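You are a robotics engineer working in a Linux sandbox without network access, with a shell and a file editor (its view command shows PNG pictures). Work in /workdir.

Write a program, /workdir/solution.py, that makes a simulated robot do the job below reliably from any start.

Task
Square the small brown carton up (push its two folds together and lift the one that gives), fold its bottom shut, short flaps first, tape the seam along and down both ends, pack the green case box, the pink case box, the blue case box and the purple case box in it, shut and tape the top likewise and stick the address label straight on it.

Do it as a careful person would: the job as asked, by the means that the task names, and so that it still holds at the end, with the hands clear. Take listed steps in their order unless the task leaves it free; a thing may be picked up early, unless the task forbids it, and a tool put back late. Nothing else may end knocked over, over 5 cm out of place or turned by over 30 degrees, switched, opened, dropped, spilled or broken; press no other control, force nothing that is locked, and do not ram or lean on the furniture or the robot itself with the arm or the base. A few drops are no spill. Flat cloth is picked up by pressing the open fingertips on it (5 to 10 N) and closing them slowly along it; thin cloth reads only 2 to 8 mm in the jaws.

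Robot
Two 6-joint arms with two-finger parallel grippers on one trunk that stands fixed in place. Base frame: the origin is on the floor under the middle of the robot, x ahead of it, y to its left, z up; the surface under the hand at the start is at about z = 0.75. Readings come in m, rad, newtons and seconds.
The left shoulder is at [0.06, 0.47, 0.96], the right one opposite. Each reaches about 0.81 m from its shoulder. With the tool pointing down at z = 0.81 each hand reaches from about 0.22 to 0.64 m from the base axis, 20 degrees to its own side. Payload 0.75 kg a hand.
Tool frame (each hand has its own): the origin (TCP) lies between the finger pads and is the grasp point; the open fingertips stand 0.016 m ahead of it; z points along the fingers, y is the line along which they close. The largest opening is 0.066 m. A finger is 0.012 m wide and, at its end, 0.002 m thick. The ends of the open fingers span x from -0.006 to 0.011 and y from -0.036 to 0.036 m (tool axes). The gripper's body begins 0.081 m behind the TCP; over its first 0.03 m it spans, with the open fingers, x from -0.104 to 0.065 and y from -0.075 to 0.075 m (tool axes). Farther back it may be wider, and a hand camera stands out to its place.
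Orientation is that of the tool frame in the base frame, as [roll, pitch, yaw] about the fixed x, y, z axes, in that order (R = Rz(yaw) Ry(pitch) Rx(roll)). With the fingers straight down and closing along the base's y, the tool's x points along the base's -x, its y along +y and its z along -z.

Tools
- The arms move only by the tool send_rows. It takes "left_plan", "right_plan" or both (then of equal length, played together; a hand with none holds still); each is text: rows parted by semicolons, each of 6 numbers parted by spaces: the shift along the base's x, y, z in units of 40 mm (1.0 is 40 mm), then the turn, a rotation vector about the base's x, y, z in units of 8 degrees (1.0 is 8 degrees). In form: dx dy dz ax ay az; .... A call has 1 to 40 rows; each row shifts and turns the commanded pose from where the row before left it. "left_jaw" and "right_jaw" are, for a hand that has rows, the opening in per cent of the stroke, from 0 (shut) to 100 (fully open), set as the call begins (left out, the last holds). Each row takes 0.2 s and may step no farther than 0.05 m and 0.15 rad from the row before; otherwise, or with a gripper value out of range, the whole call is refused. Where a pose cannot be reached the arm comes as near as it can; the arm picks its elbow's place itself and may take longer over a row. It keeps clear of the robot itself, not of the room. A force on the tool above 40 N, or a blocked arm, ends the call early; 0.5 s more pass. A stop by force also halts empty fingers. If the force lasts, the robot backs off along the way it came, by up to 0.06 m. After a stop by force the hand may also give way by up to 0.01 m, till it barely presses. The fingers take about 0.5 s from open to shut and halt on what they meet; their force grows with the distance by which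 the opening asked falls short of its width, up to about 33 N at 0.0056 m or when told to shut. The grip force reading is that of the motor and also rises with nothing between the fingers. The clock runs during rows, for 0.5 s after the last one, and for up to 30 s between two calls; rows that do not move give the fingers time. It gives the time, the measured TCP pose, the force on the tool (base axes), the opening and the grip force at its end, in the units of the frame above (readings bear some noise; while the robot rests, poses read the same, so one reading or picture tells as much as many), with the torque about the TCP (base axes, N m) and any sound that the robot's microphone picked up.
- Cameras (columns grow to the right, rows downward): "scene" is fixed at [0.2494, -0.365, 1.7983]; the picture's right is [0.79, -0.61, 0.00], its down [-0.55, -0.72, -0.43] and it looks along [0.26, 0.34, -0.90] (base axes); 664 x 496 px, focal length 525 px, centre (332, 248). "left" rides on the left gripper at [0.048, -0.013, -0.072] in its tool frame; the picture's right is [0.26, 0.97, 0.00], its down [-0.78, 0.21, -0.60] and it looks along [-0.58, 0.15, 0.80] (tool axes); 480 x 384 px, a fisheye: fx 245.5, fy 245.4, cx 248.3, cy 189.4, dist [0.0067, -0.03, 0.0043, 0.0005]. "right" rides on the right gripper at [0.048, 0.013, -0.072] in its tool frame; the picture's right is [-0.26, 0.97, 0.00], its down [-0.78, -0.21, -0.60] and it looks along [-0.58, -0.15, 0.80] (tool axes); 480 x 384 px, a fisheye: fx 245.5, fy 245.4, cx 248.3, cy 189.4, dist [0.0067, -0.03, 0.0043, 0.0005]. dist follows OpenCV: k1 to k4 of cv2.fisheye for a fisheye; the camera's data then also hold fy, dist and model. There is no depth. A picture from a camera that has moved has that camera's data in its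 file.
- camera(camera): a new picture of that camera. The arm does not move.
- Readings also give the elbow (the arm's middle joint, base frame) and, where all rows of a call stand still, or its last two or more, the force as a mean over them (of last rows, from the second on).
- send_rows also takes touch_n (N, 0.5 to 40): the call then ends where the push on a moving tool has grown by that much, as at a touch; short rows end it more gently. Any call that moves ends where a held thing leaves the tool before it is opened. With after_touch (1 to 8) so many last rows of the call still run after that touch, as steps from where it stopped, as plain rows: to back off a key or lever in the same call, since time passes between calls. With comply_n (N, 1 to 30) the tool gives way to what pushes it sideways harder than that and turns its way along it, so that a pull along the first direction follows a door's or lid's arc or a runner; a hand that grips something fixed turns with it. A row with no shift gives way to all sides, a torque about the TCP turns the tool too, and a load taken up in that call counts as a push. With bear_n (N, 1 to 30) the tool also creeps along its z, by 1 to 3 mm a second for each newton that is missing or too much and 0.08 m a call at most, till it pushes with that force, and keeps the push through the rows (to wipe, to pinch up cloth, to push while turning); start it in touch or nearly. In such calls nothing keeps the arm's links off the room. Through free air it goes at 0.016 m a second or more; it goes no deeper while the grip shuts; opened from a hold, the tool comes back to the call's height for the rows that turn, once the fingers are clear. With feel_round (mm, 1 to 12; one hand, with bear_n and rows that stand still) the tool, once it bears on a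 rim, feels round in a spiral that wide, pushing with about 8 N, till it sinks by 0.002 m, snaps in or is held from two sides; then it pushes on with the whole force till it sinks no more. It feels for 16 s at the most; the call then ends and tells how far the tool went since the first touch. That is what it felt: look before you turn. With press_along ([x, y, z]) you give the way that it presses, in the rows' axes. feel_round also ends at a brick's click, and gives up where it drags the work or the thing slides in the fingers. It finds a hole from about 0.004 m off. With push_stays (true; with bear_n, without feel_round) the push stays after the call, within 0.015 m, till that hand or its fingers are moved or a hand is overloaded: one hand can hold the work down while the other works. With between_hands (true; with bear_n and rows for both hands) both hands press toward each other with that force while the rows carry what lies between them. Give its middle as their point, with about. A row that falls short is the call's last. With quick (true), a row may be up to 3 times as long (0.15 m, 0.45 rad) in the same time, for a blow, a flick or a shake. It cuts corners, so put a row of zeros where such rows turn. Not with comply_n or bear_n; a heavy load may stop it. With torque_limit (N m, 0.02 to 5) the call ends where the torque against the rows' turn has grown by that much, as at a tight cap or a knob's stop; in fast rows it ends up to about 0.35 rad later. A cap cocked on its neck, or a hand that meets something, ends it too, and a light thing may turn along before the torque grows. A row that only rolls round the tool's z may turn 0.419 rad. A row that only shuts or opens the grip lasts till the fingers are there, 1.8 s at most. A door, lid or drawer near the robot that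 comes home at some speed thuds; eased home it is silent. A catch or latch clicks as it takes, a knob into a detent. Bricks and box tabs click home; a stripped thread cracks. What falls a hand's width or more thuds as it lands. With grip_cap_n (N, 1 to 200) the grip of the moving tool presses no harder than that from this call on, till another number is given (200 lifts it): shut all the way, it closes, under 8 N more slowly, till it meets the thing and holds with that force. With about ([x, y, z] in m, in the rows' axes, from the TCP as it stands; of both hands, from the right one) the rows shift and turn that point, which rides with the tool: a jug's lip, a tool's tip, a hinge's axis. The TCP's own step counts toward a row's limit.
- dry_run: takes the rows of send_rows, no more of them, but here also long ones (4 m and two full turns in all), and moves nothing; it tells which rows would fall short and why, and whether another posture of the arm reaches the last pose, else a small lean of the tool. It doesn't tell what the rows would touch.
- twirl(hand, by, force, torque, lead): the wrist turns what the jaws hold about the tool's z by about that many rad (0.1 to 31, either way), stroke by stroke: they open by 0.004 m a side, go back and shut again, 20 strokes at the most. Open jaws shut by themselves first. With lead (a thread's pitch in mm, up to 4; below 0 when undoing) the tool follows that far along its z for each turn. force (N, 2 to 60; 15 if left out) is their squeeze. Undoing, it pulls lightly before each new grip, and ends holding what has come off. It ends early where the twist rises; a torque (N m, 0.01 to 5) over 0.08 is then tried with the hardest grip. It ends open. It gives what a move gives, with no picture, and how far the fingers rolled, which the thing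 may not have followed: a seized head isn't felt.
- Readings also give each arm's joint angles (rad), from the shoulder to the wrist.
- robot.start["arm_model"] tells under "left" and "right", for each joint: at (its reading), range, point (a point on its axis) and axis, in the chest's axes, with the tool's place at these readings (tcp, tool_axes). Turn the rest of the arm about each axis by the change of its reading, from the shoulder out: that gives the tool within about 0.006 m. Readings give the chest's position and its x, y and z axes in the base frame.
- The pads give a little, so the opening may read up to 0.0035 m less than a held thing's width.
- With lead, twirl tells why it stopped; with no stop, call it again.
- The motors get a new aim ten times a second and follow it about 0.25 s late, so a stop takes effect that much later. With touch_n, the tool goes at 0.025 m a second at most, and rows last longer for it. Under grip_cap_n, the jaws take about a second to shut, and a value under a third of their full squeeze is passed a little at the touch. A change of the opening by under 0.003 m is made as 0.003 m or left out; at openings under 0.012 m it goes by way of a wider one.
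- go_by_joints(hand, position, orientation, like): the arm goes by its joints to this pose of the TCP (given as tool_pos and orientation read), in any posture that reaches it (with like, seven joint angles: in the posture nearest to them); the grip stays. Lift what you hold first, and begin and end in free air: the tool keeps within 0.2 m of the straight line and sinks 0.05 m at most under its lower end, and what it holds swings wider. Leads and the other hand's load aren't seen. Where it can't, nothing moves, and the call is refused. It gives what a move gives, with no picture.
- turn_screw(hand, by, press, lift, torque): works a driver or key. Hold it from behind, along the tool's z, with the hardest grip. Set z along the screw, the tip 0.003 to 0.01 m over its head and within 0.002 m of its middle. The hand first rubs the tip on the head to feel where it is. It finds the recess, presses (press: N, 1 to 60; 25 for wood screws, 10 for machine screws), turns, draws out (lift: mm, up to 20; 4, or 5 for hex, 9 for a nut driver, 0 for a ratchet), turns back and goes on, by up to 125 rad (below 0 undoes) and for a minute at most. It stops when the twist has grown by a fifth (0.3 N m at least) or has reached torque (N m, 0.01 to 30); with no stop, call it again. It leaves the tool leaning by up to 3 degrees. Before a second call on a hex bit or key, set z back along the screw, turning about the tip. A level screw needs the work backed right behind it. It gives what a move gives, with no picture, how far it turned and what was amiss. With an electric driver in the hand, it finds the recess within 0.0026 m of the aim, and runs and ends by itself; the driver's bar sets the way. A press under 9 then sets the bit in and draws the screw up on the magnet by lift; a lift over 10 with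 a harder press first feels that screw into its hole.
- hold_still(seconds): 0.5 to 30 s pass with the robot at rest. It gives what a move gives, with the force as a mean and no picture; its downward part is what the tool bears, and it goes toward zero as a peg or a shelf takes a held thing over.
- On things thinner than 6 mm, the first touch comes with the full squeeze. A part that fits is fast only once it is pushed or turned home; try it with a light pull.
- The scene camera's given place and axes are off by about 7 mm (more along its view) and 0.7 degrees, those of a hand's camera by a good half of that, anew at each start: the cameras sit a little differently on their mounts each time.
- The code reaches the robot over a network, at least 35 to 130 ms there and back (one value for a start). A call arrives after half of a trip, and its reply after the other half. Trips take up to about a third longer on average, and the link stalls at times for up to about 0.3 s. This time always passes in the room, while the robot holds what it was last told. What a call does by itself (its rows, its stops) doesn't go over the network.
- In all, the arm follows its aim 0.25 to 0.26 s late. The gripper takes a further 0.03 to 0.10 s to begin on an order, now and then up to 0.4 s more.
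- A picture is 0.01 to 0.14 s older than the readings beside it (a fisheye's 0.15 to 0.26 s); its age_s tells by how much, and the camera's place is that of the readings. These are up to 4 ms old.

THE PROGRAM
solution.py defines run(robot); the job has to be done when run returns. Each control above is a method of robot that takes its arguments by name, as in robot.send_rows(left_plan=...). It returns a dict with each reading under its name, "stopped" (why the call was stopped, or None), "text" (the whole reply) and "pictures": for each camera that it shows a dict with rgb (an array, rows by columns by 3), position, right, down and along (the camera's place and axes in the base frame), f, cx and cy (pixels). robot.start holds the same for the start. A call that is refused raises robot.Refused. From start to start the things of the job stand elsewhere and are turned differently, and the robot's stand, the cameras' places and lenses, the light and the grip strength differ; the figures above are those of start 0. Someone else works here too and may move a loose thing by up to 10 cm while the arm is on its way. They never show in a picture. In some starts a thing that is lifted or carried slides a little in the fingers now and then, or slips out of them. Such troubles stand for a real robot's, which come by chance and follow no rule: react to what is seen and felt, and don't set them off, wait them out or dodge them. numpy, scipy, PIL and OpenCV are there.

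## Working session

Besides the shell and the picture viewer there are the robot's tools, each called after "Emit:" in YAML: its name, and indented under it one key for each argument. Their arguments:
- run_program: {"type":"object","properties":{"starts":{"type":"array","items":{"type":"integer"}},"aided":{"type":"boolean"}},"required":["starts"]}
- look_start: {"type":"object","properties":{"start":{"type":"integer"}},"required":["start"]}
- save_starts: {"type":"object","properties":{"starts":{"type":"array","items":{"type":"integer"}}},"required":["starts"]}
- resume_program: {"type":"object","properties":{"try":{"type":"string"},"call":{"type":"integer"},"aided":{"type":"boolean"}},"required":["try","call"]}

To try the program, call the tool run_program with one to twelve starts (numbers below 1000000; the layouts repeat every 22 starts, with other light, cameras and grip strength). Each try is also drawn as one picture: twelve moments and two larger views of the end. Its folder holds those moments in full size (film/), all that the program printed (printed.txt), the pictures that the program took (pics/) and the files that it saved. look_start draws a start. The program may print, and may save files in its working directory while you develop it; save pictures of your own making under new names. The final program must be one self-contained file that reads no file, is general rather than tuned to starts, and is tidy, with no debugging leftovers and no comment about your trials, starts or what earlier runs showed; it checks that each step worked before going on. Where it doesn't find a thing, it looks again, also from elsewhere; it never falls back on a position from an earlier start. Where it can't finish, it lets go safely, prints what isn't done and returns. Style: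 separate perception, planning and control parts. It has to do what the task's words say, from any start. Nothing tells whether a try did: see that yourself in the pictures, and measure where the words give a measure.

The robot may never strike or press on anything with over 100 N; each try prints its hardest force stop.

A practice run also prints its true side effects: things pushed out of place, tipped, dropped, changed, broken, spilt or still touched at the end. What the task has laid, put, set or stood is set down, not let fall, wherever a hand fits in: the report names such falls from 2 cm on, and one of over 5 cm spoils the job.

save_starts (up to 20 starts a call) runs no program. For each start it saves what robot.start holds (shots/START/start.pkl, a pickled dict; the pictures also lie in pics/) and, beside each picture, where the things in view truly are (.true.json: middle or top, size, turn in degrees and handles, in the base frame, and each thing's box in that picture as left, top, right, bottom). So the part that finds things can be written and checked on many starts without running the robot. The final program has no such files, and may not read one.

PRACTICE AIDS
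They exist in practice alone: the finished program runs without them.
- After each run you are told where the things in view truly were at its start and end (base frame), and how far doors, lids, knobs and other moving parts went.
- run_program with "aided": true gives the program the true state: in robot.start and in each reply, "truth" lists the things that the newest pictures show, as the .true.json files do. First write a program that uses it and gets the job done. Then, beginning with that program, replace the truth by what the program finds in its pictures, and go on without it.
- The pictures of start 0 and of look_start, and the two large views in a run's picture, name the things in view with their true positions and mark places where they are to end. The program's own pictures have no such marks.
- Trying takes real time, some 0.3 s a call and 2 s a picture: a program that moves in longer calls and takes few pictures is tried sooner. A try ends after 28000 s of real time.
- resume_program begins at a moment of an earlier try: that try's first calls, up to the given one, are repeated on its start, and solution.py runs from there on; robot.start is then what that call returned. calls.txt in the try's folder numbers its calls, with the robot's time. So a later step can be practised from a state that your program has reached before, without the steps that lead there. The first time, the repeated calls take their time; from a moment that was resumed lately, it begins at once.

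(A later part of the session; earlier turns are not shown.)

```bash
cd /workdir && cat final/c_things.py final/f_looking.py
```

```text
# ---- The things of the job; the numbers of each begin with x, y, height and yaw ----------

CARD = 0.0035
HALF_LENGTH, HALF_WIDTH = 0.120, 0.085
LONG_RIM, SHORT_RIM = 0.0505, 0.047
FLAP = 0.085
LEFT, NEAR, RIGHT, FAR = range(4)
CARTON_NUMBERS = {'place': [0, 1], 'lift': 2, 'yaw': 3, 'roll': 4, 'shear': 5, 'upper': [6, 7, 8, 9],
                  'short': [6, 8], 'long': [7, 9], 'lower': [10, 11, 12, 13]}
FLAT_CARTON = [0, 0, 0, 0, -90, -88] + [0] * 8
BOX = np.array([0.100, 0.054, 0.038])
COLOURS = ('green', 'pink', 'blue', 'purple')
LABEL = np.array([0.114, 0.076])
LABEL_ON_FEEDER = np.array([-0.026, 0.0, 0.0752])


class Carton:
    """The carton, from x, y, lift, yaw, roll, shear and the angles of its four upper and four lower flaps.

    At roll 0 it stands on an end, its long way along the yawed y axis. At roll -90 it lies on a long wall with
    the 'upper' flaps toward the robot. Shear is 0 when it is square and -88 when it is flat. A flap is at 0 in
    line with its wall and at 90 when shut. The lowest point is `lift` above the table."""

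    def __init__(self, numbers):
        self.numbers = np.array(numbers, float)
        x, y, lift, self.yaw, self.roll, self.shear = self.numbers[:6]
        self.upper, self.lower = self.numbers[6:10], self.numbers[10:]
        self.along, self.near, self.up = (rz(self.yaw) @ ry(self.roll) @ np.column_stack([Y, -X, Z])).T
        side, end = self.along, self.near * cos(self.shear) - self.along * sin(self.shear)
        end_out = self.along * cos(self.shear) + self.near * sin(self.shear)
        walls = np.array([side * HALF_LENGTH, end * HALF_WIDTH, -side * HALF_LENGTH, -end * HALF_WIDTH])
        out, halves = np.array([end_out, self.near, -end_out, -self.near]), np.roll(walls, -1, 0)
        rims = np.array([[SHORT_RIM], [LONG_RIM]] * 2) * self.up
        panels = [np.stack([walls - halves - rims + out * CARD / 2, 2 * halves, 2 * rims], 1)]
        halves = halves * (1 - 0.003 / np.linalg.norm(halves, axis=1, keepdims=True))
        for way, angles in ((1, self.upper), (-1, self.lower)):
            c, s = np.cos(np.radians(angles))[:, None], np.sin(np.radians(angles))[:, None]
            corner = walls - halves + way * rims + (out * c + way * self.up * s) * CARD / 2
            panels.append(np.stack([corner, 2 * halves, FLAP * (way * self.up * c - out * s)], 1))
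        shape = Shape(np.concatenate(panels), ['card'] * 12, [CARD] * 12)
        heights = shape.panels[:, :, 2]
        lowest = (heights[:, 0] + np.minimum(heights[:, 1:], 0).sum(1) - np.abs(shape.normals[:, 2]) * CARD / 2).min()
        self.middle = np.array([x, y, TABLE + lift - lowest])
        self.shape = shape.placed(self.middle, np.eye(3))
        self.hinges, self.out = self.middle + walls + rims, out

    def at(self, along, near, up):
        return self.middle + self.along * along + self.near * near + self.up * up

    def on_flap(self, flap, angle, radius, gap=0.0):
        """The point over the middle of an upper flap's outer face, were it at that angle, and the face's normal."""
        normal = self.out[flap] * cos(angle) + self.up * sin(angle)
        return self.hinges[flap] + radius * (self.up * cos(angle) - self.out[flap] * sin(angle)) + (CARD + gap) * normal, normal

    def but(self, **changes):
        """The same carton with some of its numbers changed."""
        numbers = self.numbers.copy()
        for name, value in changes.items():
            numbers[CARTON_NUMBERS[name]] = value
        return Carton(numbers)


def carton_doubt(**doubts):
    doubt = np.zeros(14)
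    for name, value in doubts.items():
        doubt[CARTON_NUMBERS[name]] = value
    return doubt


def carton_shape(numbers):
    return Carton(numbers).shape


def rigid_pose(numbers):
    """The pose of a rigid thing, from x, y, z, yaw, pitch and roll."""
    return np.array(numbers[:3]), rz(numbers[3]) @ ry(numbers[4]) @ rx(numbers[5])


def rigid_numbers(pose):
    return np.r_[pose[0], Rotation.from_matrix(pose[1]).as_euler('ZYX', degrees=True)]


def rigid(shape):
    return lambda numbers: shape.placed(*rigid_pose(numbers))


# The tape gun's frame has its origin in the roller; the handle lies along -x, and the tape runs under -y.
GUN_ROLL = np.array([-0.105, 0.0595, 0.0])
GUN_HANDLE = np.array([-0.230, 0.034, 0.0])
GUN_HEIGHT = TABLE + 0.029
GUN = Shape.joined([Shape.drum(GUN_ROLL, 0.054, 0.048, 'tape', 18), Shape.drum(GUN_ROLL, 0.038, 0.050, 'red'),
                    Shape.block(GUN_HANDLE, (0.127, 0.019, 0.029), 'red'), Shape.drum((0, 0, 0), 0.0115, 0.052, 'dark', 8)])
FEEDER = Shape.joined([Shape.block((0.0045, 0, 0.0368), (0.107, 0.118, 0.0736), 'slate'),
                       Shape([(LABEL_ON_FEEDER - [*LABEL / 2, 0], LABEL[0] * X, LABEL[1] * Y)], ['white'], [0])])
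SHAPES = {'gun': GUN, 'feeder': FEEDER, **{colour: Shape.block((0, 0, 0), BOX, colour) for colour in COLOURS}}
BUILD = {'carton': carton_shape, **{name: rigid(shape) for name, shape in SHAPES.items()}}


def fit_held(view, name, pose, pivot, doubt, turns):
    """The pose of a held thing as the hand's own camera shows it, or None. It may have shifted and turned about
    the pivot as far as `doubt` tells (both in its own frame); the search starts from each of the turns."""
    def moved(numbers):
        axes = turn(np.radians(numbers[3:]))
        return pose[0] + pose[1] @ (pivot + numbers[:3] - axes @ pivot), pose[1] @ axes

    models = {name: (lambda numbers: SHAPES[name].placed(*moved(numbers)), np.zeros(6), np.arange(6))}
    covariance = np.diag(np.r_[PICTURE_DOUBT['left'] / 3, doubt] ** 2)
    fits = [Fit(view, models, np.zeros(12), covariance, (26, 18, 12, 8, 5, 4), np.r_[np.zeros(9), start]) for start in turns]
    best = max(fits, key=lambda fit: fit.match(name) * fit.agreed[name])
    return moved(best.numbers(name)) if best.agreed[name] >= 12 and best.match(name) > 0.35 else None


# ---- What is known -----------------------------------------------------------------------

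JOINT_DOUBT = np.radians([1.2, 0.7, 0.9, 3.0, 2.0, 3.0])
JOINT_DRIFT = math.radians(0.05)
MOUNT_DOUBT = np.r_[np.radians([0.45] * 3), [0.004] * 3]
SCENE_DOUBT = np.r_[np.radians([0.7] * 3), [0.009] * 3]
PICTURE_DOUBT = {'left': np.r_[np.radians([0.3] * 3), [0.0015] * 3], 'scene': np.r_[np.radians([0.03] * 3), [0.0005] * 3]}
PICTURE_DOUBT['right'] = PICTURE_DOUBT['left']


class World:
    """One estimate, as a Kalman filter, of the joints' offsets, the cameras' mounts and the things' numbers."""

    def __init__(self):
        self.mean, self.covariance = np.zeros(0), np.zeros((0, 0))
        self.slots, self.things, self.whites, self.rim = {}, {}, {}, None
        self._add('scene', np.zeros(6), SCENE_DOUBT)
        for hand in HANDS:
            self._add(hand, np.zeros(12), np.r_[JOINT_DOUBT, MOUNT_DOUBT])

    def _add(self, name, values, doubt):
        self.slots[name] = len(self.mean) + np.arange(len(values))
        self.mean = np.r_[self.mean, values]
        self.covariance = block_diag(self.covariance, np.diag(np.square(doubt)))

    def forget(self, name):
        if self.things.pop(name, None):
            kept = np.delete(np.arange(len(self.mean)), self.slots.pop(name))
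            self.mean, self.covariance = self.mean[kept], self.covariance[np.ix_(kept, kept)]
            self.slots = {other: np.searchsorted(kept, slot) for other, slot in self.slots.items()}

    def expect(self, name, numbers, doubt):
        """Sets a thing's numbers anew, each with how far it may be off (0: not at all)."""
        self.forget(name)
        free = np.flatnonzero(doubt)
        self.things[name] = (np.array(numbers, float), free)
        self._add(name, np.array(numbers, float)[free], np.array(doubt, float)[free])

    def __contains__(self, name):
        return name in self.things

    def __getitem__(self, name):
        numbers, free = self.things[name]
        numbers = numbers.copy()
        numbers[free] = self.mean[self.slots[name]]
        return numbers

    def doubt(self, name):
        numbers, free = self.things[name]
        doubt = np.zeros(len(numbers))
        doubt[free] = np.sqrt(np.diag(self.covariance)[self.slots[name]])
        return doubt

    def shape(self, name):
        return BUILD[name](self[name])

    def offsets(self, hand):
        """What has to be added to an arm's joint readings."""
        return self.mean[self.slots[hand][:6]]

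    def unsure(self, hand):
        """The greatest doubt, in degrees, that is left about an arm's offsets."""
        return math.degrees(math.sqrt(np.diag(self.covariance)[self.slots[hand][:6]].max()))

    def view(self, camera, picture, joints=None):
        """The picture at the camera's estimated pose. Its `lever` tells how that pose hangs on the estimate."""
        u, _, vt = np.linalg.svd(np.column_stack([picture['right'], picture['down'], picture['along']]))
        place, axes, own = np.array(picture['position'], float), u @ vt, self.mean[self.slots[camera]]
        if camera == 'scene':
            place, axes, lever = place + own[3:], turn(own[:3]) @ axes, np.eye(6)
        else:
            read_at, read_axes = fk(camera, joints)
            (at, tool), points, joint_axes = chain(camera, joints + own[:6])
            place = at + tool @ (read_axes.T @ (place - read_at) + own[9:])
            axes = tool @ turn(own[6:9]) @ read_axes.T @ axes
            lever = np.hstack([np.vstack([joint_axes.T, np.cross(joint_axes, place - points).T]), block_diag(tool, tool)])
        view = View(picture, (place, axes), self.whites.get(camera))
        view.camera, view.lever = camera, lever
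        self.whites[camera] = view.white
        if camera == 'scene':
            self.rim = table_rim(view) if self.rim is None else self.rim
            view.discount(self.rim)
        return view

    def _fit(self, view, names, reaches=None, start=None):
        """A fit of those things to the view; also how its unknowns hang on the estimate, and their covariance."""
        link = np.zeros((6, len(self.mean)))
        link[:, self.slots[view.camera]] = view.lever
        slots = np.concatenate([self.slots[name] for name in names])
        link = np.vstack([link, np.eye(len(self.mean))[slots]])
        covariance = link @ self.covariance @ link.T
        covariance[:6, :6] += np.diag(PICTURE_DOUBT[view.camera] ** 2)
        if reaches is None:
            unsure = view.focal[0] * math.sqrt(np.trace(covariance[:3, :3])) > 6 or max(self.doubt(n)[4:].max() for n in names) > 3.5
            reaches = ((24, 16) if unsure else ()) + (12, 8, 5, 3, 3)
        mean = np.r_[np.zeros(6), self.mean[slots]]
        models = {name: (BUILD[name], self[name], self.things[name][1]) for name in names}
        state = np.concatenate([view.fix] + [(start or {}).get(n, self[n])[self.things[n][1]] for n in names])
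        return Fit(view, models, mean, covariance, reaches, state), link, covariance

    def _slid(self, view, name):
        """The thing's numbers, with its place and yaw searched for as widely as they are in doubt."""
        numbers, doubt, shape = self[name], self.doubt(name), self.shape(name)
        if doubt[:2].max() > 0.007:
            middle = np.r_[numbers[:2], shape.panels[:, 0, 2].mean()]
            numbers[[0, 1, 3]] += slide_to_fit(view, shape, middle, 2.5 * doubt[:2].max(), min(90, 2.5 * doubt[3]))
        return numbers

    def learn(self, view):
        """Takes in a view. Gives for each thing True (seen), False (not where it should be) or None (hidden)."""
        verdict, names = {}, list(self.things)
        if view.camera in HANDS:
            self.covariance[self.slots[view.camera][:6], self.slots[view.camera][:6]] += JOINT_DRIFT ** 2
        start = {name: self._slid(view, name) for name in names}
        while names:
            fit, link, before = self._fit(view, names, start=start)
            doubtful = [name for name in names if fit.match(name) < 0.5 and fit.shown[name]]
            if not doubtful:
                verdict.update({name: fit.agreed[name] >= 14 or None for name in names})
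                gain = self.covariance @ link.T @ np.linalg.inv(before)
                self.mean = self.mean + gain @ (fit.state - fit.mean)
                self.covariance = self.covariance - gain @ (before - fit.covariance) @ gain.T
                view.fix = fit.state[:6].copy()
                break
            if max(fit.agreed[name] * (name not in doubtful) for name in names) < 40:
                doubtful = [min(doubtful, key=fit.match)]
            verdict.update({name: False if fit.shown[name] >= 20 else None for name in doubtful})
            names = [name for name in names if name not in doubtful]
        return verdict

    def best_guess(self, view, name, guesses, doubt):
        """Fits each guess at a thing's numbers to the view; gives the best numbers, or None if none will do."""
        trial, best, numbers = copy.deepcopy(self), 0.0, None
        for guess in guesses:
            trial.expect(name, guess, doubt)
            fit = trial._fit(view, [name], (10, 6, 4, 3), {name: trial._slid(view, name)})[0]
            score = fit.match(name) ** 3 * fit.agreed[name]
            if score > best and fit.match(name) > 0.65 and fit.agreed[name] >= 20:
                best, numbers = score, fit.numbers(name)
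        return numbers

    def find(self, view, name):
        """Looks all over a view for a thing that lies on the table. Tells whether it was found."""
        if name == 'carton':
            last = Carton(self[name] if name in self else FLAT_CARTON)
            doubt = np.maximum(carton_doubt(place=0.04, yaw=14), self.doubt(name) if name in self else 0)
            guesses = [last.but(place=at[:2], yaw=last.yaw + swing).numbers for swing in (0, -50, 50)
                       for at in patches(view, 'card', last.middle[2], 0.20, 1)]
        elif name == 'gun':
            doubt = [0.007, 0.007, 0, 10, 0, 0]
            guesses = [[*(at - rz(yaw) @ GUN_ROLL)[:2], GUN_HEIGHT, yaw, 0, 0] for yaw in range(0, 360, 20)
                       for at in patches(view, 'tape', TABLE + 0.05, 0.08, 1, 'red')]
        elif name == 'feeder':
            doubt = [0.018, 0.018, 0, 10, 0, 0]
            guesses = [[*at[:2], TABLE, yaw, 0, 0] for at in patches(view, 'slate', TABLE + 0.07, 0.10, 5, 'white')
                       for yaw in (-20, 20)]
        else:
            doubt = [0.016, 0.016, 0, 40, 0, 0]
            guesses = [[*at[:2], TABLE + BOX[2] / 2, 0, 0, 0] for at in patches(view, name, TABLE + 0.035, 0.06, 3, 'white')]
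        numbers = self.best_guess(view, name, guesses, doubt)
        if numbers is not None:
            self.expect(name, numbers, doubt)
        return numbers is not None


# ======================================================================================
# Looking about
# ======================================================================================

PARKED = {'left': np.array([-0.05, -0.6, 1.8, 0, 1.7, 0]), 'right': np.array([-0.3, -0.6, 1.8, 0, 1.7, 0])}
# Views over the table: x and y of the spot looked at, then the camera's distance, bearing, elevation and roll.
ROUND = {'left': [(0.46, 0.22, 0.40, 150, 70, 0), (0.60, 0.10, 0.42, 160, 48, 25), (0.42, -0.04, 0.40, 95, 48, -30),
                  (0.42, 0.14, 0.36, 70, 66, -35), (0.46, 0.06, 0.38, 175, 58, 45)],
         'right': [(0.50, -0.48, 0.42, 180, 68, 0), (0.60, -0.16, 0.42, 200, 48, -25), (0.42, -0.04, 0.40, 265, 48, 30),
                   (0.44, -0.24, 0.36, 290, 66, 35), (0.48, -0.40, 0.38, 160, 58, -45)]}
LYING_DOUBT = np.array([0.004, 0.004, 0, 3, 0, 0])


class Scout:
    """Takes the pictures that keep the estimate up to date. `lying` names the things that lie on the table."""

    def __init__(self, body):
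        self.body, self.world, self.lying, self.view = body, body.world, set(BUILD), None

    def look(self, camera, sought=None):
        """Takes in a picture, looks in it for things that aren't where they were, and gives the verdicts."""
        self.view = self.body.view(camera)
        verdict = self.world.learn(self.view)
        lost = [name for name in sorted(self.lying)
                if name not in self.world or (verdict[name] is False and (camera == 'scene' or name == sought))]
        if (camera == 'scene' or any(verdict.values())) and sum(self.world.find(self.view, name) for name in lost):
            verdict = self.world.learn(self.view)
        return verdict

    def park(self, *hands):
        for hand in hands:
            if np.abs(self.body.arms[hand].goal - PARKED[hand]).max() > 0.01:
                self.body.travel(hand, PARKED[hand])

    def look_from(self, hand, x, y, distance, bearing, elevation, roll, height=TABLE, sought=None):
        def make(more, steeper):
            return [looking(hand, np.array([x, y, height]), distance + more, bearing, elevation + steeper, roll)]

        options = [(10 * more + 0.02 * abs(steeper), more, steeper) for more in (0, 0.04, 0.09) for steeper in (0, -10, 10)]
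        try:
            self.body.approach(hand, make, options, WIDE, least=0.03)
        except NoRoom:
            return {}
        self.body.move(rest=0.4, jaws={hand: WIDE})
        return self.look(hand, sought)

    def survey(self):
        """Finds all things, and learns from them how the cameras and the joints are off."""
        self.park(*HANDS)
        self.look('scene')
        for _ in range(2):
            for hand in HANDS:
                for spot in ROUND[hand]:
                    self.look_from(hand, *spot)
                self.park(hand)
            self.look('scene')
            missing = [name for name in BUILD if name not in self.world]
            if not missing and max(self.world.unsure(hand) for hand in HANDS) < 1.0:
                return
        if missing:
            raise Trouble('not found: ' + ', '.join(missing))

    def sees(self, name, doubt, *cameras):
        """Doubts a thing's numbers anew and tells whether any of the cameras finds it there."""
        self.world.expect(name, self.world[name], doubt)
        return any([self.look(camera, name).get(name) for camera in cameras])

    def locate(self, name, doubt=LYING_DOUBT):
        """Makes sure where a thing is: from above, then with free hands out of the way, then with their cameras."""
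        if self.sees(name, doubt, 'scene'):
            return
        free = [hand for hand in HANDS if self.body.arms[hand].load is None]
        self.park(*free)
        if self.sees(name, 2.5 * np.array(doubt), 'scene'):
            return
        for hand in free:
            seen = any(self.look_from(hand, *spot, sought=name).get(name) for spot in ROUND[hand])
            self.park(hand)
            if seen and self.look('scene').get(name) is not False:
                return
        raise Trouble(f'the {name} is not to be seen')

    def examine(self, doubt):
        """Finds the carton from above, and then has each free hand look at it from its own side."""
        self.locate('carton', np.maximum(doubt, carton_doubt(place=0.025, yaw=6)))
        for hand in HANDS:
            if self.body.arms[hand].load is None:
                x, y, height = Carton(self.world['carton']).middle
                self.look_from(hand, x, y, 0.34, 118 * SIDE[hand], 38, 0, height + 0.03)
```

```bash
cd /workdir && cat final/d_planning.py final/e_control.py
```

```text
# ======================================================================================
# Planning: hand poses, and ways that keep clear of the room
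# ======================================================================================

TIP = 0.016
WIDE = 0.066
REACH = 0.588
FURNITURE = Shape.joined([Shape.block((-0.13, 0, 0.73), (0.60, 1.6, 0.20)), Shape.block((-0.35, 0, 1.3), (0.2, 0.2, 1.0)),
                          Shape.block((0.90, -0.2, 0.88), (0.24, 1.0, 0.27)), Shape.block((0.4, -1.0, 1.2), (1.2, 0.1, 1.0))])
GUN_BALLS = np.array([[*GUN_ROLL + rz(a) @ X * 0.03, 0.033] for a in range(0, 360, 60)]
                     + [[x, 0.034, 0, 0.018] for x in np.arange(-0.28, -0.16, 0.025)]
                     + [[x, y, z, 0.014] for x, y in ((0, 0), (-0.012, 0.02), (-0.04, 0.015)) for z in (-0.015, 0.015)])
BOX_BALLS = np.array([[x, y, 0, 0.022] for x in (-0.033, 0, 0.033) for y in (-0.011, 0.011)])


class NoRoom(Trouble):
    """No way was found for a move."""


def hand_balls(hand, opening):
    """The hand as balls (x, y, z, radius) in the tool's frame."""
    balls = [(x, y, -0.085, 0.016) for x in (-0.01, 0.01) for y in np.linspace(-0.06, 0.06, 7)]
    balls += [(0, 0, z, 0.036) for z in (-0.125, -0.16, -0.20)]
    balls += [(0.047, -0.013 * SIDE[hand], -0.083, 0.019), (-0.05, 0, -0.118, 0.02)]
    balls += [(-0.085, y, -0.122, 0.026) for y in (-0.008, 0.008)]
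    for back in (0.002, 0.011, 0.022, 0.035, 0.050, 0.068):
        radius = 0.001 + 0.19 * back
        balls += [(x * (0.006 + 0.285 * back - radius), y * (opening / 2 + radius), TIP - back, radius)
                  for x in (-1, 1) for y in (-1, 1)]
    return np.array(balls)


def hand_gap(hand, pose, shape, opening, behind=0.01):
    """How near the hand, from so far behind its grasp point on, comes to a shape."""
    balls = hand_balls(hand, opening)
    balls = placed_balls(balls[balls[:, 2] < -behind], pose)
    return (shape.distance(balls[:, :3]) - balls[:, 3]).min()


def placed_balls(balls, pose):
    return np.column_stack([pose[0] + balls[:, :3] @ pose[1].T, balls[:, 3]])


def arm_balls(hand, q, balls):
    """The hand's balls at these joint angles, and seven more along the forearm and the upper arm."""
    pose, points, _ = chain(hand, q)
    base, elbow, wrist = points[1:4]
    links = [[*elbow + (wrist - elbow) * share, 0.032] for share in (0.82, 0.62, 0.42, 0.2)]
    links += [[*base + (elbow - base) * share, 0.05] for share in (1.0, 0.7, 0.4)]
    return np.vstack([placed_balls(balls, pose), links])


def gaps(balls, others):
    """How far each ball is from the nearest of the others."""
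    return (cdist(balls[:, :3], others[:, :3]) - others[:, 3]).min(1) - balls[:, 3]


class Room:
    """What an arm, with these balls for its hand and load, has to keep clear of. `top` is the direction in the
    tool's frame of the load's upper side, which may not be turned down."""

    def __init__(self, hand, balls, shapes, other_arm=None, top=None):
        self.hand, self.balls, self.other_arm, self.top = hand, balls, other_arm, top
        self.shape = Shape.joined([FURNITURE, *shapes])

    def clearance(self, q):
        if self.top is not None and fk(self.hand, q)[1][2] @ self.top < -0.2:
            return -1.0
        balls = arm_balls(self.hand, q, self.balls)
        least = (self.shape.distance(balls[:, :3]) - balls[:, 3]).min()
        outer = balls[:len(self.balls)][np.hypot(self.balls[:, 0], self.balls[:, 1]) > 0.045]
        least = min(least, gaps(outer, balls[-7:]).min() + 0.015, (balls[:, 2] - balls[:, 3]).min() - TABLE)
        if self.other_arm is not None:
            least = min(least, gaps(balls, self.other_arm).min() - 0.008)
        return least


def clear_options(hand, make, options, shapes, opening, least=0.004, behind=0.01):
    """Those options at whose poses the hand keeps clear of the shapes, one for each pose; tight ones cost more."""
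    kept = []
    for cost, *arguments in options:
        gap = min(hand_gap(hand, pose[:2], shape, opening, behind) for pose, shape in zip(make(*arguments), shapes))
        if gap >= least:
            kept.append((cost + max(0, 1 - (gap - least) / 0.01), *arguments))
    return kept


def with_tip(tip, axes, across=0.0):
    """The pose that has its fingertip there; `across` picks a point off the middle, along the tool's y."""
    return np.array(tip) - axes @ [0, across, TIP], axes


def tip_of(pose):
    return pose[0] + pose[1][:, 2] * TIP


def shifted(pose, by):
    return (pose[0] + by, *pose[1:])


def compose(outer, inner):
    return outer[0] + outer[1] @ inner[0], outer[1] @ inner[1]


def inverse(pose):
    return -pose[1].T @ pose[0], pose[1].T


def pointing(way, pitch, roll=0):
    """Axes of a hand that points along a level direction, pitched down; unrolled, its jaws close level."""
    return frame(way * cos(pitch) - Z * sin(pitch), np.cross(Z, way)) @ rz(roll)


def between(a, b, share):
    return a[0] + (b[0] - a[0]) * share, turn(rotvec(b[1] @ a[1].T) * share) @ a[1]


def nearest(hand, pose, q):
    """The joint angles for a pose that lie nearest to q, or None."""
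    return min(ik(hand, pose[:2]), key=lambda found: np.abs(found - q).sum(), default=None)


def strain(hand, q):
    """From 0 up: how near joint angles come to their limits, to a straight wrist and to full reach."""
    to_limit = min((q - JOINT_MIN).min(), (JOINT_MAX - q).min())
    return (max(0, 1 - to_limit / 0.3) ** 2 + max(0, 1 - abs(q[4]) / 0.4) ** 2
            + max(0, (stretch(hand, fk(hand, q)) - 0.54) / 0.06) ** 2)


def postures(hand, poses):
    """Every run of joint angles that follows the poses without a jump."""
    dense = [poses[0][:2]]
    for a, b in zip(poses, poses[1:]):
        count = math.ceil(max(norm(b[0] - a[0]) / 0.04, norm(rotvec(b[1] @ a[1].T)) / 0.25, 1e-3))
        dense += [between(a, b, (k + 1) / count) for k in range(count)]
    for first in ik(hand, dense[0]):
        run = [first]
        for pose in dense[1:]:
            q = nearest(hand, pose, run[-1])
            if q is None or np.abs(q - run[-1]).max() > 0.9 or stretch(hand, pose) > REACH:
                break
            run.append(q)
        else:
            yield run


def choose(room, make, options, now, least=0.004, roomy=0.02):
    """Each option is a cost and the arguments from which `make` makes poses. Gives the arguments of the
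    best one that the arm can follow in the clear, the joint angles with which it begins, and its whole cost."""
    hand = room.hand
    runs = [(cost + 2 * max(strain(hand, q) for q in run) + 0.06 * np.abs(run[0] - now).sum(), run, arguments)
            for cost, *arguments in options for run in postures(hand, make(*arguments))]
    best, result = np.inf, None
    for cost, run, arguments in sorted(runs, key=lambda r: r[0]):
        if cost >= best:
            break
        clearance = min(room.clearance(q) for q in run)
        cost += 2 * max(0, 1 - (clearance - least) / roomy) ** 2
        if clearance >= least and cost < best:
            best, result = cost, (arguments, run[0], cost)
    if result is None:
        raise NoRoom(f'the {hand} hand has no room for the next move')
    return result


def free_way(room, start, goal, margin=0.025):
    """Joint angles to pass on the way from start to goal. Near either end less than the margin will do."""
    hand, rng = room.hand, np.random.default_rng(0)
    ends = [(fk(hand, q), min(margin, room.clearance(q))) for q in (start, goal)]

    def clear(a, b):
        count = math.ceil(max((np.abs(b - a) * [6, 6, 5, 2, 2, 1.5]).max() / 0.2, 1))
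        for q in np.linspace(a, b, count + 1)[rng.permutation(count + 1)]:
            at = fk(hand, q)[0]
            if room.clearance(q) < min([margin] + [c + 0.2 * norm(at - pose[0]) for pose, c in ends]) - 0.002:
                return False
        return True

    stops = [start, goal]
    for (pose, _), q in zip(ends, (start, goal)):
        for back, up in ((0, 0.07), (0.06, 0), (0.05, 0.14), (0.12, 0.04)):
            stops.append(nearest(hand, shifted(pose, Z * up - pose[1][:, 2] * back), q))
    stops = stops[:2] + [q for q in stops[2:] if q is not None and stretch(hand, fk(hand, q)) < REACH]
    for extra in (0, 25, 60):
        for _ in range(extra):
            q = start + (goal - start) * rng.random() + rng.normal(size=6) * [0.35, 0.35, 0.35, 0.3, 0.4, 0.3]
            q = np.clip(q - [0, 0.25, 0.1, 0, 0, 0], JOINT_MIN + 0.1, JOINT_MAX - 0.1)
            if room.clearance(q) > margin and stretch(hand, fk(hand, q)) < 0.58:
                stops.append(q)
        length = cdist(stops, stops, 'minkowski', w=[4, 4, 3, 1, 1, 0.4])
        queue, done = [(length[0, 1], 0.0, (0,))], set()
        while queue:
            _, gone, way = heapq.heappop(queue)
            if way[-1] in done or (len(way) > 1 and not clear(stops[way[-2]], stops[way[-1]])):
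                continue
            if way[-1] == 1:
                return [stops[i] for i in way[1:]]
            done.add(way[-1])
            for i in set(range(len(stops))) - done:
                further = gone + length[way[-1], i] + 0.1
                heapq.heappush(queue, (further + length[i, 1], further, way + (i,)))
    raise NoRoom(f'the {hand} arm finds no free way')


def looking(hand, target, distance, bearing, elevation, roll=0):
    """The pose from which the hand's camera sees the target clear of the fingers, from that bearing."""
    sight = unit([-0.33, 0.09 * SIDE[hand], 0.94])
    towards = pointing(-rz(bearing) @ X, elevation, roll)
    axes = towards @ frame(sight, Y).T
    return target - towards[:, 2] * distance - axes @ [0.048, -0.013 * SIDE[hand], -0.072], axes


# ======================================================================================
# Control: soft joints with sag and friction, and the cameras
# ======================================================================================

ROW_TIME = 0.2
STIFFNESS = np.array([170, 200, 350, 70, 300, 20.0])
SAG = np.array([0, 3.9, 1.5, 15, 7, 0]) * 1e-3
PLAY = np.array([2.2, 10, 6.8, 2.2, 4, 2.2]) * 1e-3
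PLAY_UNDER_LOAD = np.array([0, 1.25, 0, 0, 0, 0]) * 1e-3
MOST_TRIM = np.array([0.01] * 3 + [0.07] * 3)


class Halt(Trouble):
    """The robot ended a move early."""


class Arm:
    """One arm: its true joint angles as wanted and as read, and the pose that the robot aims at."""

    def __init__(self, hand, world):
        self.hand, self.world = hand, world
        self.reading = self.goal = self.aim = self.anchor = None
        self.push, self.side, self.trim = np.zeros(3), np.ones(6), np.zeros(6)
        self.opening = self.gap = WIDE
        self.load = None

    @property
    def joints(self):
        return self.reading + self.world.offsets(self.hand)

    @property
    def pose(self):
        return fk(self.hand, self.joints)

    @property
    def wanted(self):
        return fk(self.hand, self.goal)

    def balls(self, opening=None):
        balls = hand_balls(self.hand, self.gap if opening is None else opening)
        return balls if self.load is None else np.vstack([balls, placed_balls(self.load.balls, self.load.pose)])

    def rest_here(self):
        """After a stop the robot aims at the pose that it reads."""
        self.goal = self.anchor = self.joints
        self.aim, self.push, self.trim = fk(self.hand, self.reading), np.zeros(3), np.zeros(6)

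    def aim_for(self, q, push):
        """The pose to command so that the arm gets to q and pushes with that force there."""
        (at, axes), points, joint_axes = chain(self.hand, q)

        def torque(place, force):
            return (np.cross(joint_axes, place - points) * force).sum(1)

        elbow, wrist = points[2:4]
        weight = (torque(0.3 * points[1] + 0.7 * elbow, -7.8 * Z) * (np.arange(6) < 2)
                  + torque((elbow + wrist) / 2, -7.4 * Z) * (np.arange(6) < 3)
                  + torque(wrist + axes @ [-0.008, 0, 0.085], -7.4 * Z))
        if self.load is None:
            target = q + torque(at + axes[:, 2] * TIP, push) / STIFFNESS
        else:
            target = q + (torque(at + axes @ self.load.pose[0], push)
                          + torque(at + axes @ self.load.middle, self.load.weight * Z)) / STIFFNESS
        moved = (target - self.anchor) * self.side
        self.side = np.where(moved < -0.0015, -self.side, self.side)
        self.anchor = np.where((moved > 0) | (moved < -0.0015), target, self.anchor)
        lead = self.side * (PLAY + PLAY_UNDER_LOAD * np.abs(weight)) - SAG * weight
        at, axes = fk(self.hand, target + lead - self.world.offsets(self.hand))
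        return at + self.trim[:3], turn(self.trim[3:]) @ axes

    def leg(self, step, speed, spin):
        """For a step, given as joint angles or as (place, axes[, push]): its count of rows, and its points."""
        start, pose, pushed = self.goal, self.wanted, self.push
        straight = isinstance(step, tuple)
        end = step[:2] if straight else fk(self.hand, step)
        push = np.array(step[2], float) if straight and len(step) > 2 else np.zeros(3)
        far, angle = norm(end[0] - pose[0]), norm(rotvec(end[1] @ pose[1].T))
        if not straight:
            change = np.abs(step - start)
            far, angle = max(far, change[:3].max() * 0.4), max(angle, change.max())

        def point(share):
            q = nearest(self.hand, between(pose, end, share), self.goal) if straight else start + (step - start) * share
            if q is None or np.abs(q - self.goal).max() > 1.0:
                raise Trouble(f'the {self.hand} arm cannot follow its way')
            self.goal, self.push = q, pushed + (push - pushed) * share
            return self.aim_for(q, self.push)

        time = max(far / speed, math.degrees(angle) / spin, norm(push - pushed) / 25)
        return max(1, math.ceil(time / ROW_TIME - 1e-6)), point


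class Load:
    """A held thing: its pose in the tool's frame, the balls that wrap it, and its weight."""

    def __init__(self, name, pose, balls, weight):
        self.name, self.pose, self.balls, self.weight = name, pose, balls, weight

    @property
    def middle(self):
        return self.pose[0] + self.pose[1] @ self.balls[:, :3].mean(0)


class Body:
    """Both arms and the cameras."""

    def __init__(self, robot, world):
        self.robot, self.world = robot, world
        self.arms = {hand: Arm(hand, world) for hand in HANDS}
        self.heard, self.adrift = '', set(HANDS)
        self._read(robot.start)
        for arm in self.arms.values():
            arm.rest_here()

    def _read(self, reply):
        for hand, arm in self.arms.items():
            arm.reading = np.delete(np.array(reply[f'{hand}_joint angles'], float), 2)
            arm.gap = reply[f'{hand}_finger_gap']
        self.heard += str(reply.get('heard') or '')

    def _send(self, aims, openings, options):
        """Sends each hand through its list of commanded poses. Card that merely brushes past both fingers
        makes the robot stop as for a lost load; the move then goes on from there."""
        arms, last = [self.arms[hand] for hand in aims], [self.arms[hand].aim for hand in aims]
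        rows = []
        for k, poses in enumerate(zip(*aims.values())):
            steps = np.array([np.r_[(p - q) / 0.04, rotvec(R @ S.T) / math.radians(8)] for (p, R), (q, S) in zip(poses, last)])
            parts = math.ceil(max(np.linalg.norm(steps.reshape(-1, 3), axis=1).max() / 1.04, 1e-3))
            rows, last = rows + [(k, steps / parts)] * parts, poses
        for hand, opening in openings.items():
            self.arms[hand].opening = opening
            options = {**options, f'{hand}_jaw': min(100.0, 100 * opening / WIDE)}
        for first in range(0, len(rows), 40):
            plans = {f'{hand}_plan': '; '.join(' '.join(f'{v:.5f}' for v in steps[i]) for _, steps in rows[first:first + 40])
                     for i, hand in enumerate(aims)}
            reply = self.robot.send_rows(**plans, **options)
            self._read(reply)
            if not reply['stopped']:
                continue
            self.adrift.update(aims)
            brushed = re.search(r'row (\d+) \((left|right) hand\): the held thing left', reply['stopped'])
            if not brushed or self.arms[brushed[2]].load is not None:
                for arm in arms:
                    arm.rest_here()
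                raise Halt(reply['stopped'])
            for arm in arms:
                arm.aim = fk(arm.hand, arm.reading)
            k = rows[min(first + int(brushed[1]), len(rows)) - 1][0]
            return self._send({hand: poses[k:] for hand, poses in aims.items()}, openings, options)
        for arm, pose in zip(arms, last):
            arm.aim = pose

    def move(self, speed=0.06, spin=30, jaws=None, rest=0, grip=None, **ways):
        """Takes the hands through their steps together. `jaws` are openings; `rest` is a time at the end."""
        ways = {hand: way if isinstance(way, list) else [way] for hand, way in ways.items()}
        arms = [self.arms[hand] for hand in HANDS if hand in ways or hand in (jaws or {})]
        before = [(arm.goal, arm.push, arm.side, arm.anchor) for arm in arms]
        aims = {arm.hand: [] for arm in arms}
        try:
            for k in range(max(map(len, ways.values()), default=0)):
                legs = {hand: self.arms[hand].leg(way[k], speed, spin) for hand, way in ways.items() if k < len(way)}
                count = max(rows for rows, _ in legs.values())
                for arm, share in itertools.product(arms, np.arange(1, count + 1) / count):
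                    aims[arm.hand].append(legs[arm.hand][1](share) if arm.hand in legs else (aims[arm.hand] or [arm.aim])[-1])
        except Trouble:
            for arm, state in zip(arms, before):
                arm.goal, arm.push, arm.side, arm.anchor = state
            raise
        for arm in arms:
            aims[arm.hand] += (aims[arm.hand] or [arm.aim])[-1:] * max(round(rest / ROW_TIME), not ways)
        self._send(aims, jaws or {}, {} if grip is None else {'grip_cap_n': grip})

    def settle(self, *hands, within=0.0015, tries=3):
        """In free air: takes out what the hands are still off their wanted poses."""
        for _ in range(tries):
            aims = {}
            for arm in (self.arms[hand] for hand in hands):
                (at, axes), (want_at, want_axes) = arm.pose, arm.wanted
                if norm(tip_of(arm.pose) - tip_of(arm.wanted)) > within or norm(rotvec(axes @ want_axes.T)) > 0.015:
                    short = arm.goal - arm.joints
                    arm.side = np.where(np.abs(short) > 0.003, np.sign(short), arm.side)
                    arm.trim = np.clip(arm.trim + 0.8 * np.r_[want_at - at, rotvec(want_axes @ axes.T)], -MOST_TRIM, MOST_TRIM)
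                    aims[arm.hand] = [arm.aim_for(arm.goal, arm.push)]
            if not aims:
                return
            self._send(aims, {}, {})

    def room(self, hand, without=(), opening=None):
        """The room as the hand finds it now, but for the named things or the other arm."""
        arm, other = self.arms[hand], self.arms[OTHER[hand]]
        shapes = [self.world.shape(name) for name in self.world.things if name not in without]
        other_arm = None if other.hand in without else arm_balls(other.hand, other.joints, other.balls())
        return Room(hand, arm.balls(opening), shapes, other_arm, None if arm.load is None else arm.load.pose[1][:, 2])

    def _by_joints(self, hand, q):
        """Has the robot itself take the arm to q by its joints, after which its aim is known. Tells whether it did."""
        arm = self.arms[hand]
        place, axes = arm.aim_for(q, np.zeros(3))
        try:
            reply = self.robot.go_by_joints(hand=hand, position=place.tolist(), like=np.insert(q, 2, 0).tolist(),
                                            orientation=Rotation.from_matrix(axes).as_euler('xyz').tolist())
        except self.robot.Refused:
            return False
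        self._read(reply)
        if reply['stopped']:
            arm.rest_here()
            raise Halt(reply['stopped'])
        arm.goal, arm.aim, arm.push = q, (place, axes), np.zeros(3)
        self.adrift.discard(hand)
        return True

    def travel(self, hand, goal, opening=None, speed=0.16, spin=36):
        """Takes a hand through free air to those joint angles. Rows cannot lead the wrist through its straight
        position, so that part of the way is gone by the joints."""
        arm, jaws = self.arms[hand], None if opening is None else {hand: opening}
        for _ in range(3):
            room = self.room(hand, opening=max(arm.gap, opening or 0))
            way, arm.trim = [arm.goal, *free_way(room, arm.goal, goal)], np.zeros(6)
            if hand in self.adrift and room.clearance(arm.joints) > 0.03:
                self._by_joints(hand, arm.goal)
            steps = []
            for a, b in zip(way, way[1:]):
                if a[4] * b[4] < 0:
                    before, after = (a + (b - a) * np.clip((a[4] - side * np.sign(a[4])) / (a[4] - b[4]), 0, 1) for side in (0.3, -0.3))
                    self.move(speed, spin, jaws, **{hand: steps + [before]})
                    self._by_joints(hand, after)
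                    steps = []
                steps.append(b)
            self.move(speed, spin, jaws, **{hand: steps})
            off = arm.joints - goal
            if abs(goal[4]) < 0.3:
                off[[3, 5]] = off[3] + off[5]
            if np.abs(off).max() < 0.25:
                return
            arm.goal = arm.anchor = arm.joints
        raise Trouble(f'the {hand} arm did not get where it was sent')

    def approach(self, hand, make, options, opening=None, least=0.004, **room):
        """Chooses among the options and goes to the first pose of the best. Gives that option's arguments."""
        arguments, q, _ = choose(self.room(hand, opening=opening, **room), make, options, self.arms[hand].goal, least)
        self.travel(hand, q, opening)
        return arguments

    def wait(self, seconds):
        self._read(self.robot.hold_still(seconds=seconds))

    def view(self, camera):
        picture = self.robot.camera(camera=camera)['pictures'][camera]
        return self.world.view(camera, picture, self.arms[camera].reading if camera in HANDS else None)
```

```bash
cd /workdir && cat final/g_boxes.py
```

```text
# ======================================================================================
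# The steps: moving the boxes
# ======================================================================================

BOX_GRIP, BOX_WEIGHT = 12, 0.8
GAP_UNDER_BOX = 0.008
PACKING_TILT = 19


def box_grip(lean, flip, skew=0):
    """The tool's pose in a box's frame: the jaws close on its long sides, a little above its middle."""
    return with_tip((0, 0, 0.002), rx(skew) @ ry(lean) @ frame(-Z, flip * Y))


def backed(pose, back, up=0.0):
    return shifted(pose, Z * up - pose[1][:, 2] * back)


def corners(shape):
    p = shape.panels
    return np.concatenate([p[:, 0] + a * p[:, 1] + b * p[:, 2] for a in (0, 0.25, 0.5, 0.75, 1) for b in (0, 0.5, 1)])


def lying_box(x, y, yaw):
    return np.array([x, y, TABLE + BOX[2] / 2, yaw, 0, 0])


class Skill:
    """What the steps have in common."""

    def __init__(self, body, scout):
        self.body, self.scout, self.world, self.arms = body, scout, body.world, body.arms

    @property
    def carton(self):
        return Carton(self.world['carton'])

    def refine(self, doubt, *cameras):
        """With the hands near it: makes sure that the carton is still there, and takes up its place more closely."""
        before = self.carton
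        if not self.scout.sees('carton', doubt, *cameras) or norm(self.carton.middle - before.middle) > 0.014:
            raise Trouble('the carton is not where it was')

    def confirm(self):
        """Makes sure, as far as the arms let it be seen from above, that the carton has not been moved."""
        trial = copy.deepcopy(self.world)
        trial.expect('carton', trial['carton'], carton_doubt(place=0.006, yaw=2))
        if trial.learn(self.body.view('scene'))['carton'] is False or norm(trial['carton'][:2] - self.carton.middle[:2]) > 0.009:
            raise Trouble('the carton is not where it was')

    def holding(self, hand, pose):
        """The tool's pose at which the held thing has that pose."""
        return compose(pose, inverse(self.arms[hand].load.pose))

    def _check_grip(self, hand):
        arm = self.arms[hand]
        if arm.gap < 0.015:
            name, arm.load = arm.load.name, None
            self.scout.lying.add(name)
            raise Trouble(f'the {name} has slipped out of the fingers')

    def check_load(self, hand):
        """Makes sure that the hand still holds its load, and takes up how that lies in the fingers."""
        self._check_grip(hand)
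        arm = self.arms[hand]
        load = arm.load
        self.body.move(**{hand: []}, rest=0.4)
        pose = fit_held(self.body.view(hand), load.name, compose(arm.pose, load.pose), inverse(load.pose)[0],
                        [0.005, 0.001, 0.005, 2.5, 7, 2.5], [Y * swing for swing in (0, -7, 7)])
        if pose is not None:
            load.pose = compose(inverse(arm.pose), pose)

    def drag(self, hand, name, spot, goal, force):
        """Presses two open fingertips on a spot of a thing's top and slides it to the goal (x, y, yaw)."""
        now = self.world[name]
        middle, swing = np.r_[now[:2], 0], goal[2] - now[3]

        def make(bearing, pitch, roll, push=0):
            axes = pointing(rz(bearing) @ X, pitch, roll)
            path = [with_tip(middle + share * np.r_[goal[:2] - now[:2], 0] + rz(share * swing) @ (spot - middle),
                             rz(share * swing) @ axes) for share in (0, 0.5, 1)]
            way = np.r_[unit(goal[:2] - now[:2]) * 0.3, -1]
            on = [(*shifted(pose, Z * 0.004), push * (way if k else -Z)) for k, pose in enumerate(path)]
            return [shifted(path[0], Z * 0.04), shifted(path[0], Z * 0.012), *on, shifted(path[-1], Z * 0.04)]

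        across = [now[3] + 90 + side + k for side in (0, 180) for k in (0, -15, 15)] if name in COLOURS else range(-90, 91, 15)
        options = [(0.01 * abs(pitch - 65), bearing, pitch, roll) for bearing in across for pitch in (80, 65, 50, 40)
                   for roll in (0, 180)]
        arguments = self.body.approach(hand, make, options, 0.05, without=[name])
        poses = make(*arguments, force)
        self.body.move(**{hand: poses[1]})
        self.body.settle(hand)
        self.body.move(0.03, **{hand: poses[2]}, rest=0.4)
        self.body.move(0.04, 15, **{hand: poses[3:5]}, rest=0.4)
        self.body.move(0.04, **{hand: [(*self.arms[hand].pose, -0.5 * force * Z), shifted(self.arms[hand].pose, Z * 0.05)]})
        now[[0, 1, 3]] = goal
        return now


class Boxes(Skill):
    """Picks boxes up and sets them down."""

    def _to_box(self, colour, lean, flip, skew):
        grip = compose(rigid_pose(self.world[colour]), box_grip(lean, flip, skew))
        return [backed(grip, 0.03, 0.025), backed(grip, 0.005, 0.022), grip, shifted(grip, Z * 0.06)]

    @staticmethod
    def grips(leans=(0, -15, 15, -30, 30, -45, 45, -55, 55)):
        return [(abs(lean) / 90 + abs(skew) / 15, lean, flip, skew) for lean in leans for flip in (1, -1) for skew in (0, -9, 9)]

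    def can_pick(self, hand, colour, options=None):
        room = self.body.room(hand, [colour, OTHER[hand]], WIDE)
        try:
            return choose(room, lambda *a: self._to_box(colour, *a), options or self.grips(), PARKED[hand], 0.002)[0]
        except NoRoom:
            return None

    def pick(self, hand, colour, options=None):
        """Takes the box up by one of those grips; tells whether it lay there and is held now."""
        body, arm = self.body, self.arms[hand]
        before = self.world[colour]
        grip = body.approach(hand, lambda *a: self._to_box(colour, *a), options or self.grips(), WIDE, 0.002, without=[colour])
        body.settle(hand, within=0.003, tries=1)
        if not self.scout.sees(colour, LYING_DOUBT, hand, 'scene'):
            self.scout.locate(colour)
            return False
        if norm(self.world[colour][:2] - before[:2]) > 0.015 or abs(wrap(self.world[colour][3] - before[3])) > 10:
            return False
        poses = self._to_box(colour, *grip)
        body.move(**{hand: poses[1]})
        body.settle(hand)
        body.move(0.04, **{hand: poses[2]})
        body.settle(hand, within=0.003, tries=1)
        body.move(jaws={hand: 0}, grip=BOX_GRIP, rest=1.2)
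        if not 0.049 < arm.gap < 0.058:
            body.move(jaws={hand: WIDE}, rest=0.6)
            body.move(**{hand: poses[3]})
            return False
        held = compose(inverse(arm.pose), rigid_pose(self.world[colour]))
        arm.load = Load(colour, (held[0] * [1, 0, 1], box_grip(*grip[:2])[1].T), BOX_BALLS, BOX_WEIGHT)
        self.world.forget(colour)
        self.scout.lying.discard(colour)
        body.move(**{hand: poses[3]})
        return True

    def put(self, hand, places):
        """Sets the held box on the table at the best of the places, each a cost and the box's numbers."""
        body, arm = self.body, self.arms[hand]

        def make(numbers):
            down = self.holding(hand, rigid_pose(numbers))
            return [shifted(down, Z * 0.06), shifted(down, Z * GAP_UNDER_BOX)]

        numbers, = body.approach(hand, make, places, least=0.003)
        above, near = make(numbers)
        body.move(**{hand: near})
        body.settle(hand, within=0.003, tries=1)
        body.move(0.03, **{hand: shifted(near, -Z * (GAP_UNDER_BOX + 0.002))})
        body.move(jaws={hand: WIDE}, rest=0.6)
        self.world.expect(arm.load.name, numbers, LYING_DOUBT)
        self.scout.lying.add(arm.load.name)
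        arm.load = None
        body.move(**{hand: above})

    def _places(self, spots, swings):
        """Places at those spots that are free, each with the box's long way toward the left shoulder or near it."""
        others = [self.world[name][:2] for name in COLOURS if name in self.world]
        return [(cost + abs(k) / 60, lying_box(x, y, heading([x, y, 0] - shoulder('left')) + k + half))
                for cost, (x, y) in spots if min((norm(other - [x, y]) for other in others), default=1) > 0.115
                for k in swings for half in (0, 180)]

    def _draw_near(self, colour):
        """Slides a box that no hand can grip toward a shoulder, as far as there is room."""
        now = self.world[colour]
        others = Shape.joined([self.world.shape(name) for name in self.world.things if name != colour])
        tried = []
        for hand in HANDS:
            away = np.r_[now[:2], 0] - shoulder(hand) * [1, 1, 0]
            for bearing, swing in itertools.product(range(-60, 61, 20), (0, -20, 20)):
                for length in np.arange(0.02, 0.17, 0.02):
                    goal = lying_box(*(now[:3] - rz(bearing) @ unit(away) * length)[:2], now[3] + swing * min(1, length / 0.06))
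                    if others.distance(corners(BUILD[colour](goal))).min() < 0.012:
                        break
                    line = goal[:3] - shoulder(hand)
                    reach = math.hypot(*line[:2]) - 0.13 * abs(cos(goal[3] - heading(line))) ** 3
                    tried.append((max(reach, 0.53) + 0.1 * length + 0.5 * norm(away), hand, goal[[0, 1, 3]]))
        for _, hand, goal in sorted(tried, key=lambda t: t[0])[:12]:
            self.scout.park(OTHER[hand])
            try:
                self.world.expect(colour, self.drag(hand, colour, now[:3] + Z * BOX[2] / 2, goal, 4), 3 * LYING_DOUBT)
            except NoRoom:
                continue
            self.scout.park(hand)
            return self.scout.locate(colour, 3 * LYING_DOUBT)
        raise Trouble(f'the {colour} box cannot be reached')

    def clear_away(self, depth):
        """Moves the boxes that lie less far ahead than `depth` to the left, out of the way."""
        aside = [(3 * abs(x - 0.42) + 4 * abs(y - 0.43), (x, y)) for x in (0.36, 0.42, 0.48, 0.54) for y in (0.37, 0.43, 0.50, 0.56)]
        between_hands = [(3 * y, (x, y)) for x in (0.335, 0.36, 0.40) for y in (0.0, 0.03, 0.06, 0.09, 0.12)]
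        for _ in range(16):
            in_way = sorted((c for c in COLOURS if self.world[c][0] < depth and self.world[c][1] < 0.33), key=lambda c: -self.world[c][1])
            if not in_way:
                return
            hand, colour = next((pair for pair in itertools.product(HANDS, in_way) if self.can_pick(*pair)), (None, in_way[0]))
            if hand is None:
                self._draw_near(colour)
                continue
            self.scout.park(OTHER[hand])
            if self.pick(hand, colour):
                self.put(hand, self._places(aside, (0, -15, 15)) if hand == 'left' else self._places(between_hands, range(-90, 90, 15)))
                self.scout.look('scene')
        raise Trouble('the boxes could not be cleared away')

    def _into_slot(self, slot, held, half):
        """The way down into a corner of the carton. The box is tilted so that the hand stays between the flaps."""
        carton, poses = self.carton, []
        height = TABLE + 2 * CARD + (BOX[1] * sin(PACKING_TILT) + BOX[2] * cos(PACKING_TILT)) / 2
        for along, near, up, tilt in ((0.04, 0.02, 0.20, 0.3), (0.058, 0.032, 0.125, 1), (0.058, 0.030, 0.075, 1),
                                      (0.058, 0.028, 0.04, 1), (0.058, 0.032, GAP_UNDER_BOX, 1)):
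            middle = np.r_[carton.at(along * slot[0], near * slot[1], 0)[:2], height + up]
            axes = rz(carton.yaw + 90) @ rx(PACKING_TILT * tilt * slot[1]) @ rz(half)
            poses.append(compose((middle, axes), inverse(held)))
        return poses

    def pack(self, colour, slot):
        """Sets a box into the corner (along, near: each 1 or -1) of the open carton."""
        body, arm, ways = self.body, self.arms['left'], [(0, 0), (0, 180)]

        def fitting(lean):
            make = functools.partial(self._into_slot, slot, inverse(box_grip(lean, 1)))
            try:
                return choose(Room('left', hand_balls('left', 0.062), [self.carton.shape]), make, ways, PARKED['left'], 0, 0.008)[2]
            except NoRoom:
                return np.inf

        costs = {lean: fitting(lean) + abs(lean) / 60 for lean in range(-30, 31, 6)}
        grips = [(cost, lean * flip, flip, 0) for lean, cost in costs.items() if cost < np.inf for flip in (1, -1)]
        if not grips:
            raise NoRoom('the left hand finds no way into the carton')
        if not any(self.pick('left', colour, grips) for _ in range(4)):
            raise Trouble(f'the {colour} box was not gripped')
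        self.scout.locate('carton', STANDING_DOUBT * carton_doubt(place=1, yaw=1))
        room = body.room('left', COLOURS, 0.056)
        (half,), q, _ = choose(room, functools.partial(self._into_slot, slot, arm.load.pose), ways, arm.goal, -0.003, 0.008)
        body.travel('left', q)
        self.check_load('left')
        self.confirm()
        poses = self._into_slot(slot, arm.load.pose, half)
        body.move(left=poses[:2])
        body.settle('left')
        body.move(0.04, left=poses[2:])
        body.settle('left', within=0.003, tries=1)
        body.move(0.02, left=shifted(poses[-1], -Z * (GAP_UNDER_BOX + 0.001)))
        self._check_grip('left')
        body.move(jaws={'left': 0.064}, rest=0.8)
        arm.load = None
        body.move(0.05, left=poses[::-1])
```

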